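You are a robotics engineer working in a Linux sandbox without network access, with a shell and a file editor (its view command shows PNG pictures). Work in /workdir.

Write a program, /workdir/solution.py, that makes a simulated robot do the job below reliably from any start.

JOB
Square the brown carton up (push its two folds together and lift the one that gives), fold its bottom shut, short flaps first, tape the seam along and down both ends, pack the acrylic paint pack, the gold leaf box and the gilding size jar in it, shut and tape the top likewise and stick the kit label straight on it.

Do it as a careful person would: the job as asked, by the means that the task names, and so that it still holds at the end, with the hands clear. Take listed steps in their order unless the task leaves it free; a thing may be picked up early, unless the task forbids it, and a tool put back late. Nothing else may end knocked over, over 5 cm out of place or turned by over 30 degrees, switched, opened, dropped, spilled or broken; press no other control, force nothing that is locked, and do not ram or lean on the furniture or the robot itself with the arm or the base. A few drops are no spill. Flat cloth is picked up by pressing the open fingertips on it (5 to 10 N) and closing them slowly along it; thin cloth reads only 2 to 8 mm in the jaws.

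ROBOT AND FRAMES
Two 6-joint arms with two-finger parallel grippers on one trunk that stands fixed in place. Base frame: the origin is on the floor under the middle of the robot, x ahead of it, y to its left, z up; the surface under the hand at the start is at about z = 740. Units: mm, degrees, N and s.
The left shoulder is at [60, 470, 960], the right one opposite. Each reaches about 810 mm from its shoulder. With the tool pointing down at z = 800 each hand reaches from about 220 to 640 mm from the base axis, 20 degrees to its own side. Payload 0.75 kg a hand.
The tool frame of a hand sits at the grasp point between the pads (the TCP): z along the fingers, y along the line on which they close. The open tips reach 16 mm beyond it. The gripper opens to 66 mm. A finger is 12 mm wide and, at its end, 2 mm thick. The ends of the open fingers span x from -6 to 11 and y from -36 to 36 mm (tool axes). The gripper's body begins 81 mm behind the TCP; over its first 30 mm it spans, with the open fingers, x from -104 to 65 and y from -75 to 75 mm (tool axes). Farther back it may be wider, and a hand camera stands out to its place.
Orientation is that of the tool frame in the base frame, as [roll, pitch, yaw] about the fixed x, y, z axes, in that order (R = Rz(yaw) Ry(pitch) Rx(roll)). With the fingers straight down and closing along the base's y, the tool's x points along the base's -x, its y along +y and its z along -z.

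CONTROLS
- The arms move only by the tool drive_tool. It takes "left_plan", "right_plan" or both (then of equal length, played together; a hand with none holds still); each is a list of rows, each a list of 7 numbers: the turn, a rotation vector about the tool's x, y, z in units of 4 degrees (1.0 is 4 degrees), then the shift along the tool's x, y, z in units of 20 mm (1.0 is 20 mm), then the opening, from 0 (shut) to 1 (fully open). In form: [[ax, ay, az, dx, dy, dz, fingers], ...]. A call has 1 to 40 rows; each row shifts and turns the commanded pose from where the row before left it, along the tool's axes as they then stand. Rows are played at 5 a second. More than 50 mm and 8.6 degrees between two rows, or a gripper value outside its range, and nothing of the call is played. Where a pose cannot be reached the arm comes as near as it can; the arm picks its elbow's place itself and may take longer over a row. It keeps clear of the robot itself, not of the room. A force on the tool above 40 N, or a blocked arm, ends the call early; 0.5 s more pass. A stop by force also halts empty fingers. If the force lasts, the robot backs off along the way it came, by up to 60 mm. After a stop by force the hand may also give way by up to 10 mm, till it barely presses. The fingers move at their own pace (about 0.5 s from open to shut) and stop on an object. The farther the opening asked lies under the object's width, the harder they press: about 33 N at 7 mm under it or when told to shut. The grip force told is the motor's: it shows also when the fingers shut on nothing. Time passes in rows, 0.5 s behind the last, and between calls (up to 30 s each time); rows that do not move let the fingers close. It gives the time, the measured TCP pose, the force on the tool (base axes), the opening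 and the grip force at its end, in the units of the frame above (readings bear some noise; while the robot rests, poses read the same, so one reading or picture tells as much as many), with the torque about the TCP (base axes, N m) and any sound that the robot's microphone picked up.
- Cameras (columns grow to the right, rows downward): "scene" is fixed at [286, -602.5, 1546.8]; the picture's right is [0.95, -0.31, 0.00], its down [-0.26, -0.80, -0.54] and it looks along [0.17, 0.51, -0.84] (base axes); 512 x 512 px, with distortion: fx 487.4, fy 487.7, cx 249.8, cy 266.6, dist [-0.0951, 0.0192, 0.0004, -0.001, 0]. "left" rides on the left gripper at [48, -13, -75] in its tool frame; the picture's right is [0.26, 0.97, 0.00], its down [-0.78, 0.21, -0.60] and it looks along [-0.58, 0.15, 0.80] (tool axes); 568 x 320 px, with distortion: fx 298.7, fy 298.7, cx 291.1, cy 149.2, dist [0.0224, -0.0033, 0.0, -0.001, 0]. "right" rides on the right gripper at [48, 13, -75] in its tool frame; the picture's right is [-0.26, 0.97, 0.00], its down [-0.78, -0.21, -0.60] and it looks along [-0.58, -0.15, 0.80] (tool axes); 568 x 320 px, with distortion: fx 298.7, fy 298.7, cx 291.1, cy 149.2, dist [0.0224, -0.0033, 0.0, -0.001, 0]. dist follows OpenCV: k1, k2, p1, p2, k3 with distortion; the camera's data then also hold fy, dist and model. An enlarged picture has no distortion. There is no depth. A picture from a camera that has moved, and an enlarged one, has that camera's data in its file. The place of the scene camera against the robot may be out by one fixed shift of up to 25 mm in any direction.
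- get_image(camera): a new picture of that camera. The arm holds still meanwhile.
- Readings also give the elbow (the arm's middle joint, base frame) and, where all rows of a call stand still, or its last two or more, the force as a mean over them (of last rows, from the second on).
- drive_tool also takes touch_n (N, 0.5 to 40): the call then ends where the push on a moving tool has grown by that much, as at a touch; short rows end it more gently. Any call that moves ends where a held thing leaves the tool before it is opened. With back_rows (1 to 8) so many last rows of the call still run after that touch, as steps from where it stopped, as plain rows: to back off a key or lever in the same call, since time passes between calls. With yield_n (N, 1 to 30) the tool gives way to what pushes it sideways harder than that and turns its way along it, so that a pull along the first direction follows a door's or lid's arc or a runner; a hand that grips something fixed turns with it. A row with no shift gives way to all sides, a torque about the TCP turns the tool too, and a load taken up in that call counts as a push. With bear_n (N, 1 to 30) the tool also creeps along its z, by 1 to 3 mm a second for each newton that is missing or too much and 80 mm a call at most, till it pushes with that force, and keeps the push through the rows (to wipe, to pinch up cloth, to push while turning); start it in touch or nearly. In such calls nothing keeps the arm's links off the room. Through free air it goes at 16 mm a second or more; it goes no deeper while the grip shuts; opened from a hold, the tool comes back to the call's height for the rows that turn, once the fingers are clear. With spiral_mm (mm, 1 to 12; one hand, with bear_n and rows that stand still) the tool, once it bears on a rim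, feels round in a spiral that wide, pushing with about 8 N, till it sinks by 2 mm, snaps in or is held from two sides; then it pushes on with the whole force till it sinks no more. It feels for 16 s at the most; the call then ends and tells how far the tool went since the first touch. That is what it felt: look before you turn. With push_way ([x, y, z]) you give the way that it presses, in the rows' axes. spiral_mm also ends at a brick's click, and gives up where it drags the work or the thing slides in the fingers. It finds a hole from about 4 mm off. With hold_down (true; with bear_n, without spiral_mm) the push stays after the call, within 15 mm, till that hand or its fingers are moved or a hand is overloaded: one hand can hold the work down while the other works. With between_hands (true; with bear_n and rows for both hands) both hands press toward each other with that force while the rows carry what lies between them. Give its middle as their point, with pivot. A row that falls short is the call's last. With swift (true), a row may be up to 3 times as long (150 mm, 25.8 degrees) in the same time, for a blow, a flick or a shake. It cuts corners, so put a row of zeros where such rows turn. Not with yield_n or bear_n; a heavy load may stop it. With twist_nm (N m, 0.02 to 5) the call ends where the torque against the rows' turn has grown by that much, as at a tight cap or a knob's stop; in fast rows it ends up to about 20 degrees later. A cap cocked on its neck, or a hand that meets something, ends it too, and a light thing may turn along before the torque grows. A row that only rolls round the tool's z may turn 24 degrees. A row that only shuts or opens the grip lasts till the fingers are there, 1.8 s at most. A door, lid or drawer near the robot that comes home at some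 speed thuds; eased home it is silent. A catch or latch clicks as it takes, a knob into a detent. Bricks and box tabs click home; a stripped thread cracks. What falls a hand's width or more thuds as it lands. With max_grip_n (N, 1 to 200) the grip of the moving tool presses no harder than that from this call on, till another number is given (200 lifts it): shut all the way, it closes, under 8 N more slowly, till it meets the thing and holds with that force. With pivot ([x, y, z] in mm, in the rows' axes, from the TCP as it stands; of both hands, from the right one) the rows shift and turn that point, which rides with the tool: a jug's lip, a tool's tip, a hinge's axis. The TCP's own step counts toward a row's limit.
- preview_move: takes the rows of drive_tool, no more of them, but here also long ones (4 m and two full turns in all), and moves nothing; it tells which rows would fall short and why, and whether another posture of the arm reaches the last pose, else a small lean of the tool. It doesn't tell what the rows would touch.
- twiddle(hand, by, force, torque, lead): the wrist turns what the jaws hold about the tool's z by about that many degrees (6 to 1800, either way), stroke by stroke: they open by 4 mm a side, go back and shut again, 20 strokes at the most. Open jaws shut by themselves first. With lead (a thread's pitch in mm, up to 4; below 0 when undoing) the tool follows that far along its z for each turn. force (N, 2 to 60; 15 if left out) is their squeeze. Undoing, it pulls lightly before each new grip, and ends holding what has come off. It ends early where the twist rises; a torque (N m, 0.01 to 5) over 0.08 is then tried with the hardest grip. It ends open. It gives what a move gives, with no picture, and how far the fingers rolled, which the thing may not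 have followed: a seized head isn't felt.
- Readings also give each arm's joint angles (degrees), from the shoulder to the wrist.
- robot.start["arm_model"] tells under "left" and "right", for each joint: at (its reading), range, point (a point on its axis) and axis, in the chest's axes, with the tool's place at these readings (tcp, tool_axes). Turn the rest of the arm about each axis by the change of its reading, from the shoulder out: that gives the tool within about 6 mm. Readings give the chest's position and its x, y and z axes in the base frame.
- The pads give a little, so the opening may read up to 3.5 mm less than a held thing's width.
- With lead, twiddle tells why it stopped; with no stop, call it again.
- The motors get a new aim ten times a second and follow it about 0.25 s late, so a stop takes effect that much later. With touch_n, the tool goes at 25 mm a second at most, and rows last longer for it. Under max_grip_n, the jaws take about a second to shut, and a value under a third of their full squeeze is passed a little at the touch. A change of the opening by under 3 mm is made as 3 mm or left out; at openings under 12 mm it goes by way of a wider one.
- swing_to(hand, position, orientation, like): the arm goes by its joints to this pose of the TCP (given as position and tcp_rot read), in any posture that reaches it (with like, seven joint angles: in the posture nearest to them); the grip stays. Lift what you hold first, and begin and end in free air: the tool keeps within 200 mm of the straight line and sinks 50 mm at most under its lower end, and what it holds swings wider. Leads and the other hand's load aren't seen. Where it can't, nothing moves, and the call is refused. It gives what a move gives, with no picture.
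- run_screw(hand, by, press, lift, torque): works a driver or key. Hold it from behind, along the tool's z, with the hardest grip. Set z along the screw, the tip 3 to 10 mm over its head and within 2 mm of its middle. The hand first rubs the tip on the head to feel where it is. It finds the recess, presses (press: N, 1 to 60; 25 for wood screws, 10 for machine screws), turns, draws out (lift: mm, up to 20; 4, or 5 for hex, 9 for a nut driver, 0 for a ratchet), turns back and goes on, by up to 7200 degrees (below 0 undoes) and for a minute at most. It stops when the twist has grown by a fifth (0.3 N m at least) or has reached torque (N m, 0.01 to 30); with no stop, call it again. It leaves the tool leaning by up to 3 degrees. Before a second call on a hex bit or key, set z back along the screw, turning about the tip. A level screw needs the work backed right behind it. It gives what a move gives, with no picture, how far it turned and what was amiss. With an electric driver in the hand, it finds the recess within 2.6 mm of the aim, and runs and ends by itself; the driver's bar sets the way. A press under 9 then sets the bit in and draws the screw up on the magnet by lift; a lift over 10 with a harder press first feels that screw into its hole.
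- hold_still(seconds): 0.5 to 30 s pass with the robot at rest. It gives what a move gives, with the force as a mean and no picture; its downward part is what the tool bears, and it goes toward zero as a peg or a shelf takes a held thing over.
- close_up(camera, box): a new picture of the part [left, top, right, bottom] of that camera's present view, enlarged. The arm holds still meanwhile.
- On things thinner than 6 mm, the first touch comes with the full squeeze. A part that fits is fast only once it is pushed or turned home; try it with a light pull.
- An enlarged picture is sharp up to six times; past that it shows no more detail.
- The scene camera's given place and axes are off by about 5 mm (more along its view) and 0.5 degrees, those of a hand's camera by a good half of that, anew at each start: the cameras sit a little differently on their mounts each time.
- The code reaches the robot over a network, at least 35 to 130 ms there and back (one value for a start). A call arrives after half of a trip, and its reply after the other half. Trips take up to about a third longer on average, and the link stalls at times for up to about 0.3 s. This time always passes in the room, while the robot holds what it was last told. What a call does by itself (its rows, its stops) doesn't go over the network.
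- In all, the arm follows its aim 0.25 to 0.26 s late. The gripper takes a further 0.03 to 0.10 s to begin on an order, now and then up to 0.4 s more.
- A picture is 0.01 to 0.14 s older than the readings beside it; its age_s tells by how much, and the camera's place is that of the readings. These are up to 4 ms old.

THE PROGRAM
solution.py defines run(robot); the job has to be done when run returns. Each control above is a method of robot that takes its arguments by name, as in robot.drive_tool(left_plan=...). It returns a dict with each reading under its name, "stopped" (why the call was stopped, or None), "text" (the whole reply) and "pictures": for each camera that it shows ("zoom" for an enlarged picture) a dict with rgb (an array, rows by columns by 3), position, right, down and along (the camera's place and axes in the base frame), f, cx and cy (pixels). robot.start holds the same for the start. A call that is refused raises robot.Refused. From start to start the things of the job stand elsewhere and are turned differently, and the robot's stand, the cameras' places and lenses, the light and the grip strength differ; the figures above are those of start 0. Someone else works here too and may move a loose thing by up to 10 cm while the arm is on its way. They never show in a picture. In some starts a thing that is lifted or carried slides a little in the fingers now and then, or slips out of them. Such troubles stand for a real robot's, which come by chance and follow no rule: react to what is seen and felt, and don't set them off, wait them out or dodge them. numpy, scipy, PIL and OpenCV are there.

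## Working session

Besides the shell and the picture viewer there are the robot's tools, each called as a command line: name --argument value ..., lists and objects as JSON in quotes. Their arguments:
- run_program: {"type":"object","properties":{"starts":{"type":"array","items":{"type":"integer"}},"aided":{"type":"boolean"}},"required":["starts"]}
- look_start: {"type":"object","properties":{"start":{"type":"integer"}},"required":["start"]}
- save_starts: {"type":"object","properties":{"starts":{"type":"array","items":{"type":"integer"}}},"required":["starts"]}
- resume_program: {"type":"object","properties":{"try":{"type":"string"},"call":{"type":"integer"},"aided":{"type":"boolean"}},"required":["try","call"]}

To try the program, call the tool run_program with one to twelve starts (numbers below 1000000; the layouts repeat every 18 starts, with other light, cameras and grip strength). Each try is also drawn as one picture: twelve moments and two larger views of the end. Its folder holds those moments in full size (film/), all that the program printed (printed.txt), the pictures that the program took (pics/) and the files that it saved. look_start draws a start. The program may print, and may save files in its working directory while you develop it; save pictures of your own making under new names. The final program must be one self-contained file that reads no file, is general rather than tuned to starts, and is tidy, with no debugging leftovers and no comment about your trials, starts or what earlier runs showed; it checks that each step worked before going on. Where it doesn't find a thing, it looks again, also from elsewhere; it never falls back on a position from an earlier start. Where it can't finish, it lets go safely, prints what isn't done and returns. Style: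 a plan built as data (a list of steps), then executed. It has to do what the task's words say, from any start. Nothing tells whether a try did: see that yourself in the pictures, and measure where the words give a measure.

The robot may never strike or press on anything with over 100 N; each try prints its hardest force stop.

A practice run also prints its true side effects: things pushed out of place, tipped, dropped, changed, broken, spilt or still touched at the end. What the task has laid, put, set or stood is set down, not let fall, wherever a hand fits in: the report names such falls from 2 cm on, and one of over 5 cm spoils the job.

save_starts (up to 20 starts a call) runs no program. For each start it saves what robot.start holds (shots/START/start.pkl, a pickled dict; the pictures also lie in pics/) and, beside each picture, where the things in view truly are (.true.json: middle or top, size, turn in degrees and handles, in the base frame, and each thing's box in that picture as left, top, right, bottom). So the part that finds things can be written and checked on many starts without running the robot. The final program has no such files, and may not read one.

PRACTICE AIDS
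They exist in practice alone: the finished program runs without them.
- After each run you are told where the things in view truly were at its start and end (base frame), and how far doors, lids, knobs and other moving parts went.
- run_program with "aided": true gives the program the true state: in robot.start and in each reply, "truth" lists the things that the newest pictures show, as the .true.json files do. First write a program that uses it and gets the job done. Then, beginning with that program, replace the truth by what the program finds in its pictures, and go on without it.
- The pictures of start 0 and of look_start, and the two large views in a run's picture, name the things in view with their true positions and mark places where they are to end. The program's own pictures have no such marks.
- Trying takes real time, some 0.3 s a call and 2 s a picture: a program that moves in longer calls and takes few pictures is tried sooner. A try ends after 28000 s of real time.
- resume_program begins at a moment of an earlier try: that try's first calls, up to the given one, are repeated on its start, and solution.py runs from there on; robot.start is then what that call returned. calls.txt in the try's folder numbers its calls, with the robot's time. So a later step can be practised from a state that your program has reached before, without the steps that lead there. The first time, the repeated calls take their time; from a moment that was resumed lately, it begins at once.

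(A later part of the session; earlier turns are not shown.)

```bash
cd /workdir/src; sed -n 1,520p s5_steps.py
```

```text
# ---------------------------------------------------------------------------- shared moves

class Grasp(NamedTuple):
    """How a hand holds a thing."""
    arm: Arm
    pose: np.ndarray    # of the hand, in the thing's frame
    width: float
    opening: float      # with which the hand comes to the thing
    squeeze: float
    load: Load

    @property
    def holds(self):
        return self.arm.width > self.width - 4


class Job:
    """The robot at work, with what it knows and what it holds."""

    def __init__(self, robot):
        self.rig = Rig(robot)
        self.scene = Scene()
        self.eyes = Eyes(self.rig, self.scene)
        self.left, self.right = self.rig.arms
        self.held = None        # a thing in hand, the grasp, and the pose it was taken from
        self.homes = {}         # where things that have slipped were taken from
        self.retries = 0        # of the present step

    def begin(self, *tracks):
        """Bring the arms to the starts of their tracks."""
        for track in tracks:
            self.rig.travel(track.arm, track.rows[0, :6], self.scene.room(), track.rows[0, 6])

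    def play(self, name, *tracks, **options):
        self.rig.play(*(track[name] for track in tracks), **options)

    def close_in(self, *tracks):
        self.play("near", *tracks)
        self.rig.settle(*(track.arm for track in tracks))

    def approach(self, *tracks):
        self.begin(*tracks)
        self.close_in(*tracks)

    def reach(self, thing, plan, what, hands=2):
        """Plan a move, clear its way and bring the hands of its first tracks close to the thing;
        all over again if the thing then turns out to be elsewhere."""
        for attempt in range(6):
            move = feasible(plan(), what)
            if move.cartons and make_way(self, move):
                continue
            tracks = move.tracks[:hands]
            idle = self.rig.other(tracks[0].arm)
            if idle.is_free and ball_gaps(tracks[0].balls(), idle.body()).min() < (40 if hands == 2 else 150):
                self.eyes.rest(idle, origin(thing.pose))
            self.begin(*tracks)
            if self.eyes.confirm(thing, 2, attempt):
                self.close_in(*tracks)
                if self.eyes.confirm(thing, 5, attempt):
                    return move
                self.rig.play(*(track["near"].reversed() for track in tracks))
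            self.eyes.find(thing)
        raise Trouble(f"the {thing.name} does not stay in one place")

    def pick_up(self, thing, grasp, track):
        arm = grasp.arm
        self.play("in", track)
        require(np.linalg.norm(arm.miss) < 8, f"the hand does not get round the {thing.name}")
        self.play("shut", track, max_grip_n=grasp.squeeze)
        require(abs(arm.width - grasp.width) < 4, f"the jaws have missed the {thing.name}")
        self.held = thing, grasp, self.homes.pop(thing.name, arm.target @ invert(grasp.pose))
        arm.load, thing.pose = grasp.load, None
        self.play("lift", track)
        self.check_hold()

    def check_hold(self):
        thing, grasp, _ = self.held
        require(grasp.holds, f"the {thing.name} has slipped")

    def set_down(self, track):
        """Set down the thing in hand; returns its pose."""
        _, grasp, _ = self.held
        self.approach(track)
        self.check_hold()
        self.play("down", track)
        pose = grasp.arm.target @ invert(grasp.pose)
        self.held, grasp.arm.load = None, Load()
        self.play("open", track)
        self.play("leave", track)
        return pose

    def put_back(self):
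        thing, grasp, home = self.held
        self.set_down(feasible(put_track(grasp, home, self.scene.room()), f"put the {thing.name} back"))
        thing.pose = home

    def draw_back(self, arm):
        """Ease the hand's push, open it a little if it is empty, and take it up and back."""
        grip = arm.row[6] if arm.load.weight else min(1, (arm.width + 12) / JAWS)
        ways = ((50, 0), (40, 40), (0, 50), (0, 0))
        if not arm.load.weight and arm.row[6] == 0:
            ways = ((10, 60), (0, 40)) + ways
        legs = ({"away": [Key(arm.target, grip, rows=4), Key(shift(z=up) @ arm.target @ back(out), grip)]}
                for up, out in ways)
        self.play("away", feasible(best_track(arm, legs, Room([]), start=arm.row), "draw back"))

    def notice_loss(self):
        """If the thing in hand is gone, expect it on the table under the hand; returns it then."""
        if self.held and not self.held[1].holds:
            thing, grasp, home = self.held
            thing.pose = shift(*(origin(grasp.arm.pose) - origin(home @ grasp.pose))[:2]) @ home
            self.held, self.homes[thing.name], grasp.arm.load = None, home, Load()
            return thing

    def let_go(self):
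        """Put back what is in hand, free both hands, and look for what has slipped."""
        lost = None
        for arm in (self.right, self.left):
            for _ in range(3):
                lost = self.notice_loss() or lost
                with suppress(Trouble):
                    self.draw_back(arm)
                    if self.held and self.held[1].arm is arm:
                        self.put_back()
                    break
        if lost:
            self.eyes.find(lost)


class Move(NamedTuple):
    """Tracks for the hands, and the shapes that the carton goes through meanwhile."""
    tracks: tuple
    cartons: tuple = ()
    limit: float = AMPLE
    grasp: Grasp = None

    @property
    def spare(self):
        return min([self.limit] + [track.spare for track in self.tracks])

    def carton_balls(self):
        return np.array([as_balls(np.vstack([panel.dots(25) for panel in carton.boxes()]))
                         for carton in self.cartons])

    def heeding(self, room):
        """The move, rated also by how near the carton comes to the things in the room."""
        if self.spare <= 0:
            return self
        balls = self.carton_balls()
        gap = gaps(balls, room.boxes)
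        return self._replace(limit=min(self.limit, leeway(gap.min() + max(0, AMPLE - gap[0]) + 2),
                                       room.loose_gaps(balls[1:] if len(balls) > 1 else balls).min() - 3))

    def touches(self, item):
        balls = [track.balls() for track in self.tracks] + [self.carton_balls()] * bool(self.cartons)
        return min(gaps(each, [item.box()]).min() for each in balls) < IN_THE_WAY


def best_track(arm, variants, room, **how):
    return best_of(Track(arm, legs, room, **how) for legs in variants)


def feasible(option, what):
    require(option is not None and option.spare > 0, f"no room or reach to {what}")
    return option


def pick_track(grasp, poses, room, lift=80):
    """The best way to take a thing from above, as if it had one of these poses."""
    def legs(pose):
        def key(opening, up=0, **how):
            return Key(shift(z=up) @ pose @ grasp.pose, opening, **how)

        return {"near": [key(grasp.opening, 90), key(grasp.opening, 40)], "in": [key(grasp.opening, pace=10)],
                "shut": [key(0), key(0, rows=7)], "lift": [key(0, lift, pace=15)]}

    return best_track(grasp.arm, map(legs, poses), room)


def put_track(grasp, pose, room, clear=80):
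    def key(opening, up=0, **how):
        return Key(shift(z=up) @ pose @ grasp.pose, opening, **how)

    held, loose = grasp.width / JAWS, min(1, (grasp.width + 10) / JAWS)
    legs = {"near": [key(held, clear), key(held, 14)], "down": [key(held, 1, pace=4)],
            "open": [key(loose, rows=3)], "leave": [key(loose, clear + 10, pace=15)]}
    track = Track(grasp.arm, legs, room, load=grasp.load)
    if track.rows is not None:
        track.rows[:track.spans["down"][-1].stop, 6] = 0
    return track


def work_room(scene):
    """The obstacles for work on the carton."""
    return Room(scene.boxes(scene.carton, *scene.items), [item.box() for item in scene.loose_items()])


def make_way(job, *moves):
    """Set aside the loose items that lie in the way of these moves; tells if there were any."""
    for count in range(2 * len(job.scene.items)):
        blocking = [item for item in job.scene.loose_items() if any(m.touches(item) for m in moves)]
        if not blocking:
            return count > 0
        set_aside(job, blocking, moves)
    raise Trouble("things remain in the way")


# ---------------------------------------------------------------------------- moving the carton

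class Hold(NamedTuple):
    """A hand on the carton: its pose (or one for each stage), opening and push in the carton's frame."""
    pose: np.ndarray
    grip: float
    push: np.ndarray
    friction: float = 0.0       # that the hand has to overcome on the way


def carrying(hold, way):
    """A hand that takes the carton along by pressing on it."""
    hands, pushes = way @ hold.pose, way[:, :3, :3] @ hold.push

    def key(stage, gap=0, lift=0, pressed=0, pull=NOWHERE, **how):
        return Key(shift(*(lift * Z - gap * unit(pushes[stage]))) @ hands[stage], hold.grip,
                   pressed * pushes[stage] + pull, **how)

    steps = np.diff(origin(hands), axis=0)
    pulls = hold.friction * steps / (np.linalg.norm(steps, axis=1, keepdims=True) + .1)
    return {"near": [key(0, 30, 40), key(0, 15)],
            "take": [key(0, rows=3), key(0, pressed=1, rows=3)],
            "move": [key(stage, pressed=1, pull=pull, pace=12) for stage, pull in enumerate(pulls, 1)]
            + [key(-1, pressed=1)],
            "leave": [key(-1, rows=3), key(-1, 15), key(-1, 30, 40)]}


def carry_move(job, carton, way, left_ways, right_ways):
    """The best of each hand's ways to take the carton through the poses of `way`."""
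    room = work_room(job.scene)
    move = Move((), tuple(replace(carton, pose=pose) for pose in way)).heeding(room)
    for arm, variants in ((job.left, left_ways), (job.right, right_ways)):
        if move.spare > 0:
            move = move._replace(tracks=move.tracks + (best_track(arm, variants, room),))
    return move


def carry(job, move, pinched):
    job.play("take", *move.tracks, max_grip_n=HARDEST)
    if pinched:
        check_pinch(*job.rig.arms)
    job.play("move", *move.tracks)
    job.rig.settle(*job.rig.arms, within=2.5)
    job.scene.carton = move.cartons[-1].upright()
    job.play("leave", *move.tracks)


def level_ways(first, last):
    """Ways along the table from one pose to the other; the turn and the sideways shift each come
    all along, late or early."""
    shares = np.linspace(0, 1, 9)
    timings = [timing.clip(0, 1) for timing in (shares, (shares - .4) / .6, shares / .6)]
    for sideways, turned in itertools.product(timings, timings):
        way = blend(first, last, turned)
        way[:, :3, 3] = origin(first) + np.c_[shares, sideways, shares] * (origin(last) - origin(first))
        yield way


def drag_move(job, carton, goal):
    """Both hands press on the flat carton and take it along."""
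    def ways(side, spots, way):
        for (dip, toward), (x, y) in itertools.product(((58, 70), (50, 50), (50, 90), (38, 65)), spots):
            hand = invert(carton.pose) @ carton.base @ shift(x, y, 14) @ aim(-side * toward, dip)
            yield carrying(Hold(hand, 0, -8 * Y, 4), way)

    return best_of(carry_move(job, carton, way, ways(1, ((-20, 50), (-90, 50), (-90, -30), (-100, 80)), way),
                              ways(-1, ((-20, -190), (-90, -190)), way))
                   for way in level_ways(carton.pose, goal.pose))


def tow_move(job, carton, goal):
    """Each hand sets a long flap of the open carton upright and draws it along the table."""
    def legs(side, style, way):
        wall = NEAR if side > 0 else FAR
        first, last = carton.flaps[0, wall], goal.flaps[0, wall]

        def key(pose, angle, grip=0, out=0, **how):
            return Key(flap_grip(pose, side, angle, *style) @ back(out), grip, **how)

        start, end = way[0], way[-1]
        bends = np.r_[np.linspace(first, last + (last - first) * .8, 8), last]
        return {"near": [key(start, first, .6, 55), key(start, first, .6, 35)],
                "take": [key(start, first, .6, pace=10), key(start, first), key(start, first, rows=5)],
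                "move": [key(start, angle, rows=3) for angle in bends]
                + [key(pose, last, pace=12) for pose in way[1:]],
                "leave": [key(end, last, .5, rows=3), key(end, last, .5, 55)]}

    return best_of(carry_move(job, goal, way, *([legs(side, style, way) for style in FLAP_STYLES]
                                                for side in (1, -1)))
                   for way in level_ways(carton.pose, goal.pose))


def lift_move(job, carton, goal):
    """Both hands squeeze the short walls, lift the carton and set it down as the goal has it."""
    start, end = carton.pose, goal.pose
    swivel = wrap(heading(end) - heading(start))
    tip = turn_of(invert(rot_z(swivel) @ start) @ end)[0]
    shares = np.linspace(0, 1, 9)
    poses = rot_z(shares * swivel) @ start @ rot_x(shares * tip)
    poses[:, :3, 3] = origin(blend(start, end, np.minimum(2 * shares, 1)))
    poses[:, 2, 3] = TABLE + 180 if abs(tip) > 45 else start[2, 3] + 20
    ups = [pose[2, :3].round() for pose in (start, end)]
    spot = np.clip(ups[0] + ups[1], -1, 1) * (0, 24, 28)
    left = math.copysign(1, start[1, 0])
    way = np.array([start, *poses, end])

    def ways(side):
        level = shift(*(spot + side * (LENGTH / 2 + 6) * X)) @ aim(90 + 90 * side, 0)
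        for *leans, roll in itertools.product((0, 16, -16), (0, 16, -16), (0, 180)):
            hands = level @ rot_y(np.interp(np.r_[0, shares, 1], (0, 1), leans)) @ rot_z(roll)
            yield carrying(Hold(hands, .72, -side * 8 * X), way)

    return carry_move(job, carton, way, ways(left), ways(-left))


def relocate(job, mover, goals, work, what):
    """Bring the carton to the first of the goals that leaves room for `work`."""
    def option(goal):
        planned = work(job, goal.upright())
        if planned.spare <= 0:
            return planned, planned
        move = mover(job, job.scene.carton, goal)
        return move._replace(limit=min(move.limit, planned.spare)), planned

    move, planned = best_of(map(option, goals), lambda pair: pair[0].spare)
    make_way(job, feasible(move, what), planned)
    goal = move.cartons[-1]
    move = job.reach(job.scene.carton, lambda: mover(job, job.scene.carton, goal), what)
    carry(job, move, pinched=mover is tow_move)


def turning_places(scene):
    nearest = max(355, scene.near_edge + 85)
    return [(x, y, toward) for toward in (90, 102) for x in (nearest, nearest + 25)
            for y in (-100, -60, -140, -20, -180)]


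def sealing_places(scene):
    nearest = max(370, scene.near_edge + 80)
    return [(x, y, toward) for toward in (126, 123, 129, 120) for x in (nearest, nearest + 15)
            for y in (-145, -130, -160)]


def packing_places(scene):
    nearest = max(335, scene.near_edge + 65)
    return [(x, y, toward) for x in (nearest, nearest + 20) for y in (-20, 10, -50, 40) for toward in (90, 102)]


def tip_move(job, carton, places):
    return best_of(lift_move(job, carton, carton.tipped().moved_to(*p)) for p in places)


def set_carton(job, standing, places, work):
    """Set the carton down at one of the places, standing or lying as asked. If that takes a quarter
    turn, its top goes away from the robot."""
    carton = job.scene.carton
    turned = carton if carton.stands == standing else carton.tipped()
    relocate(job, lift_move, [turned.moved_to(*p) for p in places(job.scene)], work, "turn the carton")


def standing_move(job, carton):
    return tip_move(job, carton, packing_places(job.scene)[:6])


# ---------------------------------------------------------------------------- squaring up

OVERBEND = 132.0
PRISING = ((7.0, 22), (8.3, 26), (5.7, 26), (7.0, 28))      # the fingertip's height and squeeze, try by try
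# Angles between the walls as the carton is opened, each with its share of the squeeze.
OPENING = {"squeeze": ((FLAT, .15), (FLAT, .5), (FLAT, 1)),
           "lift": ((5, 1), (10, 1), (18, .8), (30, .6)),
           "open": ((42, .35), (54, .2), (66, .15), (66, .15)),
           "ease": ((54, .1), (42, .05), (30, 0), (22, 0))}
STRADDLE = 30.0     # how far from the fold a fingertip presses on the top wall


def backing_legs(carton, stages, roll):
    """A fingertip on the table backs the left fold, with a push for each angle between the walls."""
    base = carton.base

    def key(angle=carton.shear, push=0, press=5, off=0, up=0, **how):
        dip = 54 - max(0, angle - 40) * .17
        return Key(base @ shift(0, LENGTH / 2 + 1 + off, 1.5 + up) @ aim(-80, dip, roll), 0,
                   -push * base[:3, 1] - press * Z, **how)

    last = list(stages.values())[-1][-1][0]
    return {"near": [key(press=0, off=20, up=60), key(press=0, off=16, up=13)],
            "down": [key(press=0, off=6, rows=4), key(off=6, rows=2)],
            "touch": [key(rows=4)],
            **{name: [key(*stage, rows=2) for stage in own] for name, own in stages.items()},
            "leave": [key(last, press=0, off=off, up=up, rows=2) for off, up in ((8, 0), (20, 40), (20, 90))]
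            if last < 45 else
            [key(last, press=0), key(last, press=0, off=60, up=60), key(40, press=0, off=130, up=170)]}


def prising_legs(carton, height, stages, dip, roll):
    """A fingertip feels for the table, meets the right fold at that height over it and lifts it."""
    base = carton.base

    def key(angle=FLAT, push=0, press=0, off=0, up=0, **how):
        low = np.interp(angle, (11, 30), (height - WIDTH * sin(FLAT), 2))
        spot = shift(0, -LENGTH / 2 - 1 - off - WIDTH * cos(angle), low + WIDTH * sin(angle) + up)
        return Key(base @ spot @ aim(80, np.interp(angle, (11, 45), (dip, 54)), roll), 0,
                   push * base[:3, 1] - press * Z, **how)

    last = stages["ease"][-1][0]
    return {"near": [key(off=16, up=55), key(off=14, up=8)],
            "down": [key(off=12, up=-height, rows=4), key(press=3, off=12, up=-height, rows=2)],
            "up": [key(off=9, up=8, rows=2), key(off=7, rows=3)],
            "touch": [key(off=-2, rows=4)],
            **{name: [key(*stage, rows=3) for stage in own] for name, own in stages.items()},
            "leave": [key(last, off=16, rows=3), key(last, off=30, up=40), key(last, off=30, up=90)]}


def straddling_legs(carton, rise, dip, roll):
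    """The open jaws straddle the raised fold, push it upright and press it over."""
    base = carton.base

    def key(angle, push=0, press=0, wider=0, out=0, rows=3):
        slope = np.interp(angle, (70, OVERBEND), (dip, max(dip, 64)))
        wedge = max(angle, slope)
        width = min(JAWS, (STRADDLE * sin(wedge) + CARD * (1 + cos(wedge))) / cos(wedge - slope))
        spot = shift(0, STRADDLE - LENGTH / 2 - WIDTH * cos(angle) - width / 2 * sin(slope),
                     2 * CARD + WIDTH * sin(angle) - width / 2 * cos(slope))
        return Key(base @ spot @ aim(82, slope, roll) @ back(out), min(1, (width + wider) / JAWS),
                   push * base[:3, 1] - press * Z, rows=rows)

    first = carton.shear
    return {"near": [key(first, wider=20, out=out, rows=1) for out in (70, 40)],
            "down": [key(first, wider=20), key(first, wider=20, rows=1)],
            "touch": [key(first)],
            "lift": [key(angle, push, 2) for angle, push in rise],
            "hold": [key(88, 3, 10)],
            "bend": [key(angle, 0, press) for angle, press in ((100, 10), (110, 8), (120, 6), (OVERBEND, 4))],
            "leave": [key(angle, rows=2) for angle in range(124, 85, -9)]
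            + [key(88, wider=12, out=15), key(88, wider=12, out=70)]}


def shearing_move(job, carton, widest, stages, ways):
    """The left hand backs the carton while the right one shears it in the best of the ways."""
    room = work_room(job.scene)
    cartons = tuple(Carton.lying(carton.base, angle) for angle in np.linspace(carton.shear, widest, 6))
    move = Move((), cartons).heeding(room)
    if move.spare <= 0:
        return move
    backs = (backing_legs(carton, stages, roll) for roll in (80, -100))
    return move._replace(tracks=(best_track(job.left, backs, room), best_track(job.right, ways, room)))


def opening_move(job, carton):
    height, squeeze = PRISING[job.retries % len(PRISING)]
    stages = {name: [(angle, share * squeeze) for angle, share in own] for name, own in OPENING.items()}
    return shearing_move(job, carton, 66, stages, (prising_legs(carton, height, stages, dip, roll)
                                                   for dip in (54, 66) for roll in (-80, 100)))


def square_move(job, carton):
    rise = [(angle, 3) for angle in np.linspace(carton.shear, 88, 7)[1:]]
    return shearing_move(job, carton, OVERBEND, {"lift": rise},
                         (straddling_legs(carton, rise, dip, roll) for dip in (54, 64) for roll in (-90, 90)))


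def erecting_move(job, carton):
    """All that it takes to open the carton, square it and stand it up, to rate the place."""
    move = opening_move(job, carton)
    if move.spare > 0:
        squaring = square_move(job, Carton.lying(carton.base, 25))
        move = Move(move.tracks + squaring.tracks, squaring.cartons, squaring.limit)
    if move.spare > 0:
        stood = tip_move(job, Carton.lying(carton.base, 90), sealing_places(job.scene)[:2])
        move = move._replace(limit=min(move.limit, stood.spare))
    return move


def lay_carton_ready(job):
    nearest = max(335, job.scene.near_edge + 75)
    places = sorted(itertools.product(nearest + vec(0, 20, 40, 60), range(-260, -19, 10),
                                      range(-24, 25, 12)),
                    key=lambda p: math.hypot(p[0] - 385, p[1] + 125, 4 * p[2]))
    relocate(job, drag_move, [Carton.lying(shift(x, y, TABLE) @ rot_z(a), FLAT) for x, y, a in places],
             erecting_move, "square the carton")


def open_carton(job):
    """Push the two folds together and lift the right one, which gives."""
    carton, rig = job.scene.carton, job.rig

    def span():
        return np.linalg.norm(origin(job.left.pose) - origin(job.right.pose))

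    left, right = job.reach(carton, lambda: opening_move(job, carton), "open the carton").tracks
    job.play("down", left, right)
    right = right.shifted(-job.right.miss * Z)
    job.play("up", right)
    rig.settle(job.right, within=.5)
    job.play("touch", left, right)
    across = carton.base[:3, 1]
    left, right = (track.shifted(-(track.arm.miss @ across) * across) for track in (left, right))
    job.play("squeeze", left, right)
    require(all(arm.miss @ unit(arm.push) > -10 for arm in rig.arms), "a finger has slipped off its fold")
    flat = span()
    job.play("lift", left, right)
    if span() > flat - 6:
        for name in ("lift", "squeeze"):
            rig.play(left[name].reversed(), right[name].reversed())
        raise Trouble("the fold does not give")
    job.play("open", left, right)
    job.scene.carton = Carton.lying(carton.base, 25)
    rig.wait(2)
    job.play("ease", left, right)
    job.play("leave", left, right)
```

```bash
cd /workdir/src; sed -n 520,1060p s5_steps.py; cat s6_main.py
```

```text
def square_carton(job):
    """The walls spring back, so they are bent well past square."""
    carton = job.scene.carton
    left, right = job.reach(carton, lambda: square_move(job, carton), "square the carton").tracks
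    for name in ("down", "touch", "lift"):
        job.play(name, left, right)
    job.scene.carton = Carton.lying(carton.base, 90)
    job.play("hold", right)
    job.play("leave", left)
    job.play("bend", right)
    job.rig.wait(8)
    job.play("leave", right)


# ---------------------------------------------------------------------------- flaps

SHORT_REST = 76.0
HARDEST = 200       # squeeze


def short_flap_move(job, carton):
    """Each hand pushes its short flap in and well past flat, so that it stays nearly flat."""
    way = ((15, 60, 0), (30, 60, 1), (45, 60, 2), (60, 58, 2), (75, 55, 3),
           (90, 52, 3), (105, 48, 4), (120, 44, 4), (130, 42, 5))

    def legs(end, dip):
        first = min(carton.flaps[0, LEFT if end > 0 else RIGHT], 0)

        def key(angle, radius, force=0, out=0, up=0, rows=1):
            flap = carton.pose @ shift(end * LENGTH / 2, 15, SHORT_HINGE) @ rot_y(-end * angle)
            done = np.clip((angle - 30) / 80, 0, 1)
            pose = carton.pose @ rot_x(-5 * done) @ aim(90 + 90 * end, dip + (64 - dip) * done, 90 * end)
            pose[:3, 3] = place(flap, (end * (5.5 + out), 0, radius)) + up * Z
            return Key(pose, 0, -end * force * flap[:3, 0], rows=rows)

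        return {"near": [key(first, 60, out=25 - first, up=40), key(first, 60, out=22)],
                "fold": [key(*point, rows=3) for point in ((first, 60), (first / 2, 60), *way)],
                "leave": [key(angle, radius, out=3, rows=2) for angle, radius, _ in way[:3:-1]]
                + [key(45, 60, out=70)]}

    room = work_room(job.scene)
    return Move(tuple(best_track(arm, (legs(arm.side, dip) for dip in (40, 50, 58)), room)
                      for arm in job.rig.arms))


def fold_short_flaps(job):
    carton = job.scene.carton
    move = job.reach(carton, lambda: short_flap_move(job, carton), "fold the short flaps")
    job.play("fold", *move.tracks)
    job.scene.carton = carton.with_flaps((LEFT, RIGHT), SHORT_REST)
    job.rig.wait(20)
    job.play("leave", *move.tracks)


def top_of(carton):
    return carton.pose @ shift(z=LONG_HINGE)


FLAP_STYLES = list(itertools.product((28, 45, 60), (180, 0)))


def flap_grip(pose, side, angle, pitch, roll):
    """The hand on a long flap's side edge: on the near flap from the left (side 1) or on the far
    one from the right (side -1)."""
    return (pose @ shift(0, side * WIDTH / 2, LONG_HINGE) @ rot_x(side * angle)
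            @ shift(side * 84, side * CARD / 2, 52) @ aim(90 + 90 * side, pitch, roll))


def long_flap_legs(carton, side, last, pitch, roll, from_above):
    first = carton.flaps[0, NEAR if side > 0 else FAR]

    def key(angle, grip, out=0, up=0, **how):
        return Key(shift(z=up) @ flap_grip(carton.pose, side, angle, pitch, roll) @ back(out), grip, **how)

    return {"near": [key(first, .5, *((0, off - 5) if from_above else (off, 0))) for off in (55, 40)],
            "in": [key(first, .5, pace=10)],
            "shut": [key(first, 0), key(first, 0, rows=5)],
            "fold": [key(angle, 0) for angle in np.linspace(first, last, 18)[1:]],
            "leave": [key(last, .22, rows=3), key(last, .22, 55)]}


def closing_move(job, carton):
    """Tracks to hold the short flaps, fold the near and the far flap and cover both."""
    top, room = top_of(carton), work_room(job.scene)

    def holding(up, press=0, dip=90, **how):
        return Key(top @ shift(0, -25, up) @ aim(-90, dip), 1, -press * Z, **how)

    def covering(across, up, press=0, grip=1, rows=4):
        return Key(top @ shift(62, across, up) @ aim(168, 48), grip, -press * Z, rows=rows)

    above = holding(100, dip=72)
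    hold = {"near": [above, holding(35)], "press": [holding(-9, 2, pace=8)],
            "leave": [holding(35, pace=15), above]}
    cover = {"near": [covering(10, 100), covering(10, 75, rows=1)],
             "catch": [covering(10, 52), covering(7, 38, 1), covering(2, 27, 2)],
             "press": [covering(-2, 12, 5), covering(-2, 6, 12), covering(-2, 9, 24, .8, 5)]}
    near, far = (best_track(arm, (long_flap_legs(carton, arm.side, last, *style, from_above)
                                  for from_above in (False, True) for style in FLAP_STYLES), room)
                 for arm, last in ((job.left, 76), (job.right, 66)))
    return Move((Track(job.right, hold, room), near, far, Track(job.left, cover, room)))


def check_pinch(*arms):
    require(all(1 < arm.width < 6 for arm in arms), "the jaws have missed a flap")


def fold_long_flaps(job):
    """The left hand stays on the flaps, which would spring open without it."""
    scene = job.scene

    def fold(track, wall, angle):
        job.play("in", track)
        job.play("shut", track, max_grip_n=HARDEST)
        check_pinch(track.arm)
        job.play("fold", track)
        scene.carton = scene.carton.with_flaps([wall], angle)

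    def plan():
        """Long flaps that lean in already keep the short ones down."""
        tracks = closing_move(job, scene.carton).tracks
        return Move(tracks[1:] if scene.carton.flaps[0, [NEAR, FAR]].max() > 25 else tracks)

    def anew(index):
        """Folding shifts the carton, so each further track is planned after a glance."""
        job.eyes.update(scene.carton)
        track = feasible(closing_move(job, scene.carton).tracks[index], "fold the long flaps")
        job.approach(track)
        return track

    *holds, near, _, _ = job.reach(scene.carton, plan, "fold the long flaps").tracks
    for hold in holds:
        job.play("press", hold)
    fold(near, NEAR, 76)
    scene.carton = scene.carton.with_flaps((LEFT, RIGHT), 88)
    for hold in holds:
        job.play("leave", hold)
    far = anew(2)
    fold(far, FAR, 66)
    job.play("leave", near)
    scene.carton = scene.carton.with_flaps([NEAR], 45)
    cover = anew(3)
    job.play("catch", cover)
    job.play("leave", far)
    job.play("press", cover)
    scene.carton = scene.carton.with_flaps(range(4), 90)


def cover_flaps(job):
    """Set the left hand on flaps that are shut."""
    cover = feasible(closing_move(job, job.scene.carton).tracks[-1], "hold the flaps down")
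    job.approach(cover)
    job.play("catch", cover)
    job.play("press", cover)


SPREAD, SPREAD_REST = -70.0, -32.0


def spread_move(job, carton, walls):
    """The hands push two opposite flaps outward from within, one against the other."""
    angles = np.linspace(0, SPREAD, 8)

    def legs(side, wall, dip, roll):
        def key(angle, force=0, off=0, up=0, **how):
            flap = carton.with_flaps([wall], angle).boxes()[3 * wall + 1].pose
            pose = carton.pose @ aim(90 + 90 * side, dip, roll)
            pose[:3, 3] = place(flap, (0, CARD / 2 + 6 + off, 15)) + up * Z
            return Key(pose, 0, -force * flap[:3, 1], **how)

        clear = 14 + FLAP * sin(max(0, carton.flaps[0, wall]))
        return {"near": [key(0, off=clear, up=70), key(0, off=clear)],
                "spread": [key(angle, min(7, -angle / 7), rows=3) for angle in angles],
                "leave": [key(angle, off=3, rows=2) for angle in angles[:2:-1]]
                + [key(angles[3], off=12, up=70)]}

    room = work_room(job.scene)
    styles = ((62, 0), (62, 180)) if NEAR in walls else ((78, 90), (78, -90))
    return Move(tuple(best_track(arm, (legs(arm.side, wall, *style) for style in styles), room)
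                      for arm, wall in zip(job.rig.arms, walls)),
                tuple(carton.with_flaps(walls, angle) for angle in angles[::2])).heeding(room)


def spread_flaps(job, walls):
    carton = job.scene.carton
    move = job.reach(carton, lambda: spread_move(job, carton, walls), "spread the flaps")
    job.play("spread", *move.tracks)
    job.scene.carton = carton.with_flaps(walls, SPREAD_REST)
    job.rig.wait(5)
    job.play("leave", *move.tracks)


# ---------------------------------------------------------------------------- taping

# Angles between fingers and handle: for taping, and once the gun has sagged against the palm.
GUN_DIPS, SAGGED_DIP = (45.0, 50.0, 55.0), 33.0
TAB = 36.0      # how far down each end the roller goes


def gun_grip(dip):
    """The hand in the gun's frame. The pads' middle is on the handle's axis, or else the gun
    would swivel whenever it yields in the jaws."""
    return shift(-40, -18, 0) @ aim(0, dip, 180) @ shift(z=PADS)


def gun_grasp(arm, dip):
    sagged, gun = invert(gun_grip(SAGGED_DIP)), invert(gun_grip(dip))
    load = Load(np.vstack([place_balls(each, GUN_BALLS) for each in (sagged, gun)]),
                GUN_WEIGHT, place(gun, (5, -10, 0)), place(gun, ROLLER))
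    return Grasp(arm, gun_grip(dip), 21.8, .55, HARDEST, load)


def stroke_legs(carton, dip, bite):
    """The gun's nose is laid against the near wall, which undoes any sag. The roller then goes up
    the right end, along the seam and down the left end, and the gun tips forward to cut the tape.

    The gun yields in the jaws, so the roller is aimed `bite` deep into the ends; at the left end,
    the yielding takes it lower and nearer than it is aimed.
    """
    top, corner = top_of(carton) @ shift(z=CARD / 2), LENGTH / 2 + CARD
    side, grip, sag = corner + ROLLER_RADIUS, gun_grip(dip), 3.2 * (dip - SAGGED_DIP)

    def key(along, up, slant, push=0, press=0, across=0, aside=0, **how):
        gun = top @ shift(along, across, up) @ rot_y(-slant) @ rot_x(-90) @ shift(*-ROLLER)
        return Key(gun @ grip, 0, top[:3, :3] @ (push, -aside, -press), **how)

    def seating(off, up=-20, along=-80, **how):
        return key(along, up, -85, across=WIDTH / 2 + CARD + GUN_HEIGHT + ROLLER[2] + off, **how)

    def left_end(slant, push=5, away=-bite):
        blade = (rot_y(-slant) @ rot_x(-90))[0, :3] @ (BLADE - ROLLER)
        up = np.interp(slant, (-155, -120), (18, 10)) - TAB
        return key(corner + max(ROLLER_RADIUS, -blade) + away, up, slant, -push, across=-6, pace=3)

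    rising = bite + 5 - side
    return {
        "near": [seating(sag + 20, 30), seating(sag + 12)],
        "seat": [seating(0, aside=1, pace=6), seating(0, aside=1, rows=3)],
        "round": [seating(20), seating(20, along=-side - 35), key(-side - 35, -30, -85, across=40),
                  key(-side - 20, -TAB, -85)],
        "start": [key(-side, -TAB, -85, pace=6), key(rising, -TAB, -85, 8, rows=6),
                  key(rising, -6, -90, 8, pace=4)]
        + [key(along - corner, up, -90, push, press, rows=2) for along, up, push, press in (
            (0, 8, 3, 0), (1, 15, 2, 0), (3, 21, 1, 0), (11, 20, 0, 0), (16, 14, 0, 8))]
        + [key(-50, ROLLER_RADIUS, -89, 1, 8, pace=6), key(0, ROLLER_RADIUS, -94, 0, 8, pace=8)],
        "finish": [key(30, ROLLER_RADIUS, -95, 2, 8, pace=8)]
        + [key(*point, pace=4) for point in (
            (corner - 4, ROLLER_RADIUS, -130, 2, 5), (corner + 8, 11, -136, 2, 4), (side + 6, 2, -142, 1, 2),
            (side + 4, -6, -146, 0, 2), (side - bite, -10, -155, -5, 2, -6))]
        + [left_end(slant) for slant in range(-155, -117, 3)],
        "leave": [left_end(-118, 0, 40)._replace(pace=8), key(side + 45, 20, -115)]}


def stroke_move(job, carton):
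    scene = job.scene

    def option(dip):
        grasp = gun_grasp(job.right, dip)
        load = replace(grasp.load, balls=place_balls(invert(grasp.pose), GUN_BALLS))
        return Move((Track(job.right, stroke_legs(carton, dip, 7 + 3 * (job.retries % 2)),
                           scene.room(scene.carton, scene.gun, *scene.items), load=load),), grasp=grasp), dip

    return best_of(map(option, GUN_DIPS), lambda pair: min(pair[0].spare * 2, AMPLE))


def steadying(carton):
    def key(up, press=0, **how):
        return Key(top_of(carton) @ shift(60, -58, up) @ aim(122, 37), 0, -press * Z, **how)

    return {"near": [key(40), key(30)], "press": [key(9), key(9, 26, rows=5)],
            "leave": [key(9, rows=3), key(40)]}


def sealing_move(job, carton):
    """All that it takes to shut and tape the carton where it stands, to rate the place."""
    tracks = closing_move(job, carton).tracks + short_flap_move(job, carton).tracks
    if Move(tracks).spare > 0:
        turned = carton.pose @ rot_z(-5)
        tracks += (Track(job.left, steadying(carton.at(turned)), work_room(job.scene)),
                   *stroke_move(job, carton.at(shift(5, 15) @ turned))[0].tracks)
    return Move(tracks, (carton,)).heeding(work_room(job.scene))


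def tape_shows(job, arm):
    """Whether tape shows along the arm's half of the seam and down its end of the carton."""
    top, end = top_of(job.scene.carton), arm.side * (LENGTH / 2 + CARD)
    stations = [(end, -12), (end, -30)] + [(arm.side * along, CARD / 2) for along in (10, 50, 90)]
    points = place(top, [(x, y + dy, z) for x, z in stations for y in (0, -52, 52)
                         for dy in (-5, 0, 5)]).reshape(-1, 3, 3, 3)
    found = np.zeros(len(stations), bool)
    for picture in job.eyes.inspect(arm, place(top, (end, 0, -15)), top[:3, :3] @ (arm.side, 0, .7)):
        warmth = picture.warmth(points).mean(-1)
        found |= warmth[:, 0] > np.fmax(warmth[:, 1], warmth[:, 2]) + .12
        if found.all():
            return True
    return False


def take_gun(job, most):
    """Pick up the gun with at most that angle between fingers and handle."""
    gun = job.scene.gun

    def option(dip):
        grasp = gun_grasp(job.right, dip)
        handle = shift(*origin(grasp.pose))
        askew = (gun.pose @ handle @ rot_z(turn) @ invert(handle) for turn in (0, 6, -6, 12, -12))
        return Move((pick_track(grasp, askew, job.scene.room(gun), 100),), grasp=grasp)

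    move = job.reach(gun, lambda: best_of(map(option, (most, 44, 41))), "take the tape gun", hands=1)
    job.pick_up(gun, move.grasp, move.tracks[0])


def tape_seam(job):
    scene, arm = job.scene, job.right
    if job.left.is_free:
        cover_flaps(job)
        job.eyes.update(scene.carton)
    move, dip = stroke_move(job, scene.carton)
    stroke, grip = feasible(move, "tape the seam").tracks[0], move.grasp.pose
    planned_for = scene.carton.pose

    def corrected(end):
        """The stroke, moved by as much as the gun has slid in the jaws and that end of the carton has shifted."""
        job.check_hold()
        job.eyes.update(scene.carton)
        roller = place(job.eyes.in_hand(scene.gun, arm, grip).thing.pose, ROLLER)
        slide = roller - place(arm.pose @ invert(grip), ROLLER)
        require(np.linalg.norm(slide) < 40, "the tape gun sits askew in the jaws")
        spot = end * LENGTH / 2 * X
        return stroke.shifted(place(scene.carton.pose, spot) - place(planned_for, spot) - slide)

    take_gun(job, dip)
    job.approach(stroke)
    job.check_hold()
    job.play("seat", stroke)
    job.play("round", stroke)
    job.rig.settle(arm)
    job.play("start", corrected(-1))
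    job.draw_back(job.left)
    steady = feasible(Track(job.left, steadying(scene.carton), work_room(scene)), "hold the carton")
    job.approach(steady)
    job.play("press", steady)
    finish = corrected(1)
    job.play("finish", finish)
    job.play("leave", finish)
    job.put_back()
    job.play("leave", steady)
    job.eyes.find(scene.carton)
    require(all(tape_shows(job, each) for each in job.rig.arms), "the tape does not cover the seam and both ends")
    scene.seams += 1


def tow_to_sealing(job):
    carton = job.scene.carton.with_flaps((NEAR, FAR), -8)
    relocate(job, tow_move, [carton.moved_to(*p) for p in sealing_places(job.scene)], sealing_move,
             "shut and tape the carton")


# ---------------------------------------------------------------------------- the items

ITEM_GRIP, ITEM_BITE = 10.0, 14.0       # squeeze, and how far the fingertips reach down the sides
SNUG = 6.0      # how much nearer to other things than a hand an item may come


def item_grasps(arm, item, turns=(0,), tilts=(0, 14, -14, 26, -26)):
    """Ways to hold the item with the jaws across its width."""
    points = item.box(np.eye(4)).dots(28)
    room_along = (item.size[0] - item.size[1]) / 3
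    for tilt, turn, along in itertools.product(tilts, turns, sorted({0, room_along, -room_along}, key=abs)):
        grip = shift(along, 0, item.size[2] - ITEM_BITE) @ aim(turn, 90 - tilt)
        held = place(invert(grip), points)
        yield Grasp(arm, grip, item.size[1] - 1, 1.0, ITEM_GRIP, Load(as_balls(held, -SNUG), 1.0, held.mean(0)))


def item_pick(scene, item, grasp):
    """The best way to the item. A round one may be taken from any side; any one may be taken a
    little askew, as it rocks into line with the jaws."""
    turns, held = (0, 180) if item.turns else range(0, 360, 30), shift(*origin(grasp.pose))
    poses = (item.pose @ rot_z(turn) @ held @ rot_x(lean) @ invert(held) for lean in (0, 8, -8) for turn in turns)
    return pick_track(grasp, poses, scene.room(item))


def move_item(job, item, plan, what):
    """Pick the item up and set it down, as the two tracks of the plan have it; returns its pose."""
    move = job.reach(item, plan, what, hands=1)
    job.pick_up(item, move.grasp, move.tracks[0])
    return job.set_down(move.tracks[1])


def free_poses(scene, item, moves):
    """Poses on the left of the table in which the item is easy to take and out of the moves' way."""
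    obstacles = scene.room(item).boxes
    for y, x, turn in itertools.product(np.arange(scene.left_edge - 38, 100, -25),
                                        np.arange(scene.near_edge + 40, 580, 25), (0, 180, 90, 270)):
        pose = shift(x, y, TABLE) @ rot_z(turn)
        foot = as_balls(item.box(pose).dots(20))
        if (foot[:, 0].min() > scene.near_edge + 12 and foot[:, 1].max() < scene.left_edge - 10
                and gaps(foot, obstacles) > 30 and not any(move.touches(item.at(pose)) for move in moves)):
            yield pose


def aside_move(job, item, moves):
    def option(grasp):
        move = Move((item_pick(job.scene, item, grasp),), grasp=grasp)
        if move.spare <= 0:
            return move
        put = best_of(put_track(grasp, pose, job.scene.room(item)) for pose in free_poses(job.scene, item, moves))
        return move._replace(tracks=move.tracks + (put,)) if put else move._replace(limit=0)

    return best_of(map(option, item_grasps(job.left, item, tilts=(0, 14, -14, 26, -26, 40, -40))), patience=3)


def set_aside(job, items, moves):
    """Move one of the items to a free spot."""
    item = best_of(items, lambda each: aside_move(job, each, moves).spare)
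    pose = move_item(job, item, lambda: aside_move(job, item, moves), f"set the {item.name} aside")
    item.pose = shift(*pose[:2, 3], TABLE) @ rot_z(heading(pose))
    job.eyes.find(item)


def slot_puts(job, carton, item, slots):
    """Grasps, and tracks that set the item down in one of the slots, leaning away from the end wall."""
    packed = job.scene.packed_boxes(carton)
    above_floor = [panel for i, panel in enumerate(carton.boxes()) if i % 3 < 2]
    room = Room(job.scene.boxes(carton, item) + above_floor + packed)
    slots = [slot for slot in slots if gaps(as_balls(item.box(carton.pose @ slot).dots(20)), packed) > 0]
    for lean, grasp, slot in itertools.product((9, 14), item_grasps(job.left, item, (0, 180)), slots):
        edge = math.copysign(item.size[1] / 2, slot[0, 3])
        leaning = slot @ shift(y=edge) @ rot_x(-math.copysign(lean, edge)) @ shift(y=-edge)
        yield grasp, put_track(grasp, carton.pose @ leaning, room, clear=140)


def packing_move(job, carton):
    """All that it takes to spread the flaps and reach every slot, to rate the place."""
    moves = [spread_move(job, carton, walls) for walls in ((NEAR, FAR), (LEFT, RIGHT))]
    move = Move(sum((m.tracks for m in moves), ()), (carton.with_flaps(range(4), SPREAD),),
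                min(m.limit for m in moves))
    spread = carton.with_flaps(range(4), SPREAD_REST)
    for item in job.scene.loose_items():
        if move.spare > 0:
            put = best_of((track for _, track in slot_puts(job, spread, item, item.slots[-1:])), patience=0)
            move = move._replace(limit=min(move.limit, AMPLE if put.spare > 2 else put.spare))
    return move


def pack_item(job, index):
    scene = job.scene
    item, carton = scene.items[index], scene.carton

    def option(grasp, put):
        return Move((item_pick(scene, item, grasp), put) if put.spare > 0 else (put,), grasp=grasp)

    def plan():
        return best_of(itertools.starmap(option, slot_puts(job, carton, item, item.slots)))

    job.eyes.rest(job.right, origin(carton.pose))
    if plan().spare <= 0:
        set_aside(job, [item], [])
    spot = origin(invert(carton.pose) @ move_item(job, item, plan, f"pack the {item.name}"))
    item.slot = min(item.slots, key=lambda slot: np.linalg.norm(origin(slot) - spot))


# ---------------------------------------------------------------------------- the label

LABEL_BITE, LABEL_ACROSS = 14.0, 31.0


def peeling_legs(feeder, pinch):
    def key(ahead, up, grip=0, dip=22, **how):
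        return Key(feeder @ shift(LABEL_EDGE + LABEL_BITE + ahead, 0, FEEDER_HEIGHT + up)
                   @ rot_y(dip) @ pinch, grip, **how)

    return {"near": [key(-60, 60, .45), key(-35, 8, .45)], "in": [key(0, 3, .45, pace=8)],
            "shut": [key(0, 5), key(0, 5, rows=5)],
            "peel": [key(6, 16, dip=34, pace=4), key(18, 40, dip=45, pace=4),
                     key(36, 78, dip=45, pace=4), key(36, 130, dip=45, pace=8)]}


def laying_legs(spot, pinch):
    """The label's far end touches first; the hand then comes down in an arc about that end."""
    free = LABEL_LENGTH - LABEL_BITE - 2

    def key(angle, grip=0, out=0, up=0, **how):
        tip = shift(LABEL_LENGTH / 2 - free * cos(angle) - out, 0, free * sin(angle) + up)
        return Key(spot @ tip @ rot_y(28) @ pinch, grip, **how)

    return {"near": [key(41, up=50), key(41, up=18)],
            "lay": [key(41, pace=3)] + [key(angle, rows=2) for angle in range(35, 4, -5)],
            "leave": [key(5, .2, up=6, rows=4), key(5, .2, 22, 6, pace=3), key(5, .2, 60, 40)]}


def dabbing_legs(spot, dip):
    def dab(along):
        def key(up, press=0, **how):
            return Key(spot @ shift(along, 0, up) @ aim(180, dip), .6, -press * Z, **how)

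        return [key(25), key(5, pace=8), key(5, 12, rows=4), key(5, rows=2), key(25), key(60)]

    first = dab(42)
    return {"near": [first[5], first[0]], "press": first[1:3],
            "dab": first[3:5] + [key for along in (14, -14, -42) for key in dab(along)[:5]]
            + dab(-42)[5:]}


def label_move(job, spot):
    room = work_room(job.scene)
    sheet = np.array([(x, y, 0) for x in (0, 50, 100) for y in (-38, 38)], float)
    dab = best_track(job.right, (dabbing_legs(spot, dip) for dip in (58, 50, 68)), room)

    def option(pinch):
        return Move((Track(job.left, peeling_legs(job.scene.feeder.pose, pinch), job.scene.room(job.scene.feeder)),
                     Track(job.left, laying_legs(spot, pinch), room,
                           load=Load(as_balls(place(invert(pinch), sheet), 10))), dab))

    return best_of(option(aim(skew, 0, roll)) for skew in (0, -15, 15, -30, -45) for roll in (90, -90))


def stick_label(job):
    spot = top_of(job.scene.carton) @ shift(0, LABEL_ACROSS, CARD / 2) @ rot_z(180)
    peel, lay, dab = job.reach(
        job.scene.feeder, lambda: label_move(job, spot), "stick the label on", hands=1).tracks
    job.play("in", peel)
    job.play("shut", peel, max_grip_n=HARDEST)
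    job.play("peel", peel)
    job.left.load = lay.load
    job.approach(lay)
    job.play("lay", lay)
    job.left.load = Load()
    job.approach(dab)
    job.play("press", dab)
    job.play("leave", lay)
    job.play("dab", dab)


# ---------------------------------------------------------------------------- checks

def seen_carton(job):
    job.eyes.find(job.scene.carton)
    return job.scene.carton


def lies_ready(job):
    carton = seen_carton(job)
    return carton.shear > AJAR or opening_move(job, carton).spare > 0


def is_open(job):
    return seen_carton(job).shear > AJAR


def is_square(job):
    return abs(seen_carton(job).shear - 90) < 13


def is_set(job, standing, work):
    carton = seen_carton(job)
    return carton.stands == standing and work(job, carton).spare > 0


def flaps_within(job, walls, least, most):
    angles = seen_carton(job).flaps[0, list(walls)]
    return least < angles.min() and angles.max() < most


def is_shut(job):
    return flaps_within(job, range(4), 70, 100)


def is_taped(job, seams):
    return job.scene.seams >= seams and is_shut(job)


def is_packed(job, index):
    seen_carton(job)
    return job.scene.items[index].slot is not None


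def is_labelled(job):
    seen_carton(job)
    return True


# ---------------------------------------------------------------------------- the plan

class Step(NamedTuple):
    name: str
    do: Callable
    check: Callable
    anchor: bool = False    # after a setback, the work goes on from the last anchor


def setting(name, standing, places, work):
    return Step(name, partial(set_carton, standing=standing, places=places, work=work),
                partial(is_set, standing=standing, work=work), anchor=True)


def sealing(end, seams):
    return [Step(f"fold the short {end} flaps", fold_short_flaps,
                 partial(flaps_within, walls=(LEFT, RIGHT), least=55, most=100)),
            Step(f"fold the long {end} flaps", fold_long_flaps, is_shut),
            Step(f"tape the {end}", tape_seam, partial(is_taped, seams=seams))]


def spreading(kind, walls):
    return Step(f"spread the {kind} flaps", partial(spread_flaps, walls=walls),
                partial(flaps_within, walls=walls, least=-90, most=-12))


PLAN = [
    Step("find the things", lambda job: job.eyes.survey(), lambda job: not job.scene.unseen, anchor=True),
    Step("lay the flat carton ready", lay_carton_ready, lies_ready, anchor=True),
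    Step("push its folds together and lift the one that gives", open_carton, is_open),
    Step("square the carton up", square_carton, is_square),
    setting("stand it bottom up", True, sealing_places, sealing_move),
    *sealing("bottom", 1),
    setting("lay it on its side", False, turning_places, standing_move),
    setting("stand it top up", True, packing_places, packing_move),
    spreading("long", (NEAR, FAR)),
    spreading("short", (LEFT, RIGHT)),
    *(Step(f"pack the {item.name}", partial(pack_item, index=index), partial(is_packed, index=index))
      for index, item in enumerate(Scene().items)),
    Step("draw it over for taping", tow_to_sealing, partial(is_set, standing=True, work=sealing_move),
         anchor=True),
    *sealing("top", 2),
    Step("stick the label on", stick_label, is_labelled, anchor=True),
]
MOST_RETRIES = 3


def work_through(job, plan):
    """Carry out the steps, going back after setbacks; returns those that are not done."""
    index, begun, retries = 0, 0, [0] * len(plan)
    while index < len(plan):
        step, job.retries = plan[index], retries[index]
        try:
            if index >= begun or not step.check(job):
                begun = max(begun, index + 1)
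                step.do(job)
                require(step.check(job), "it has not worked")
            index += 1
        except Trouble as trouble:
            print(f"Setback at '{step.name}': {trouble}")
            with suppress(Trouble):
                job.let_go()
            retries[index] += 1
            if retries[index] > MOST_RETRIES:
                break
            while index and not plan[index].anchor:
                index -= 1
    return plan[index:]


def run(robot):
    job = Job(robot)
    for step in work_through(job, PLAN):
        print("Not done:", step.name)
```

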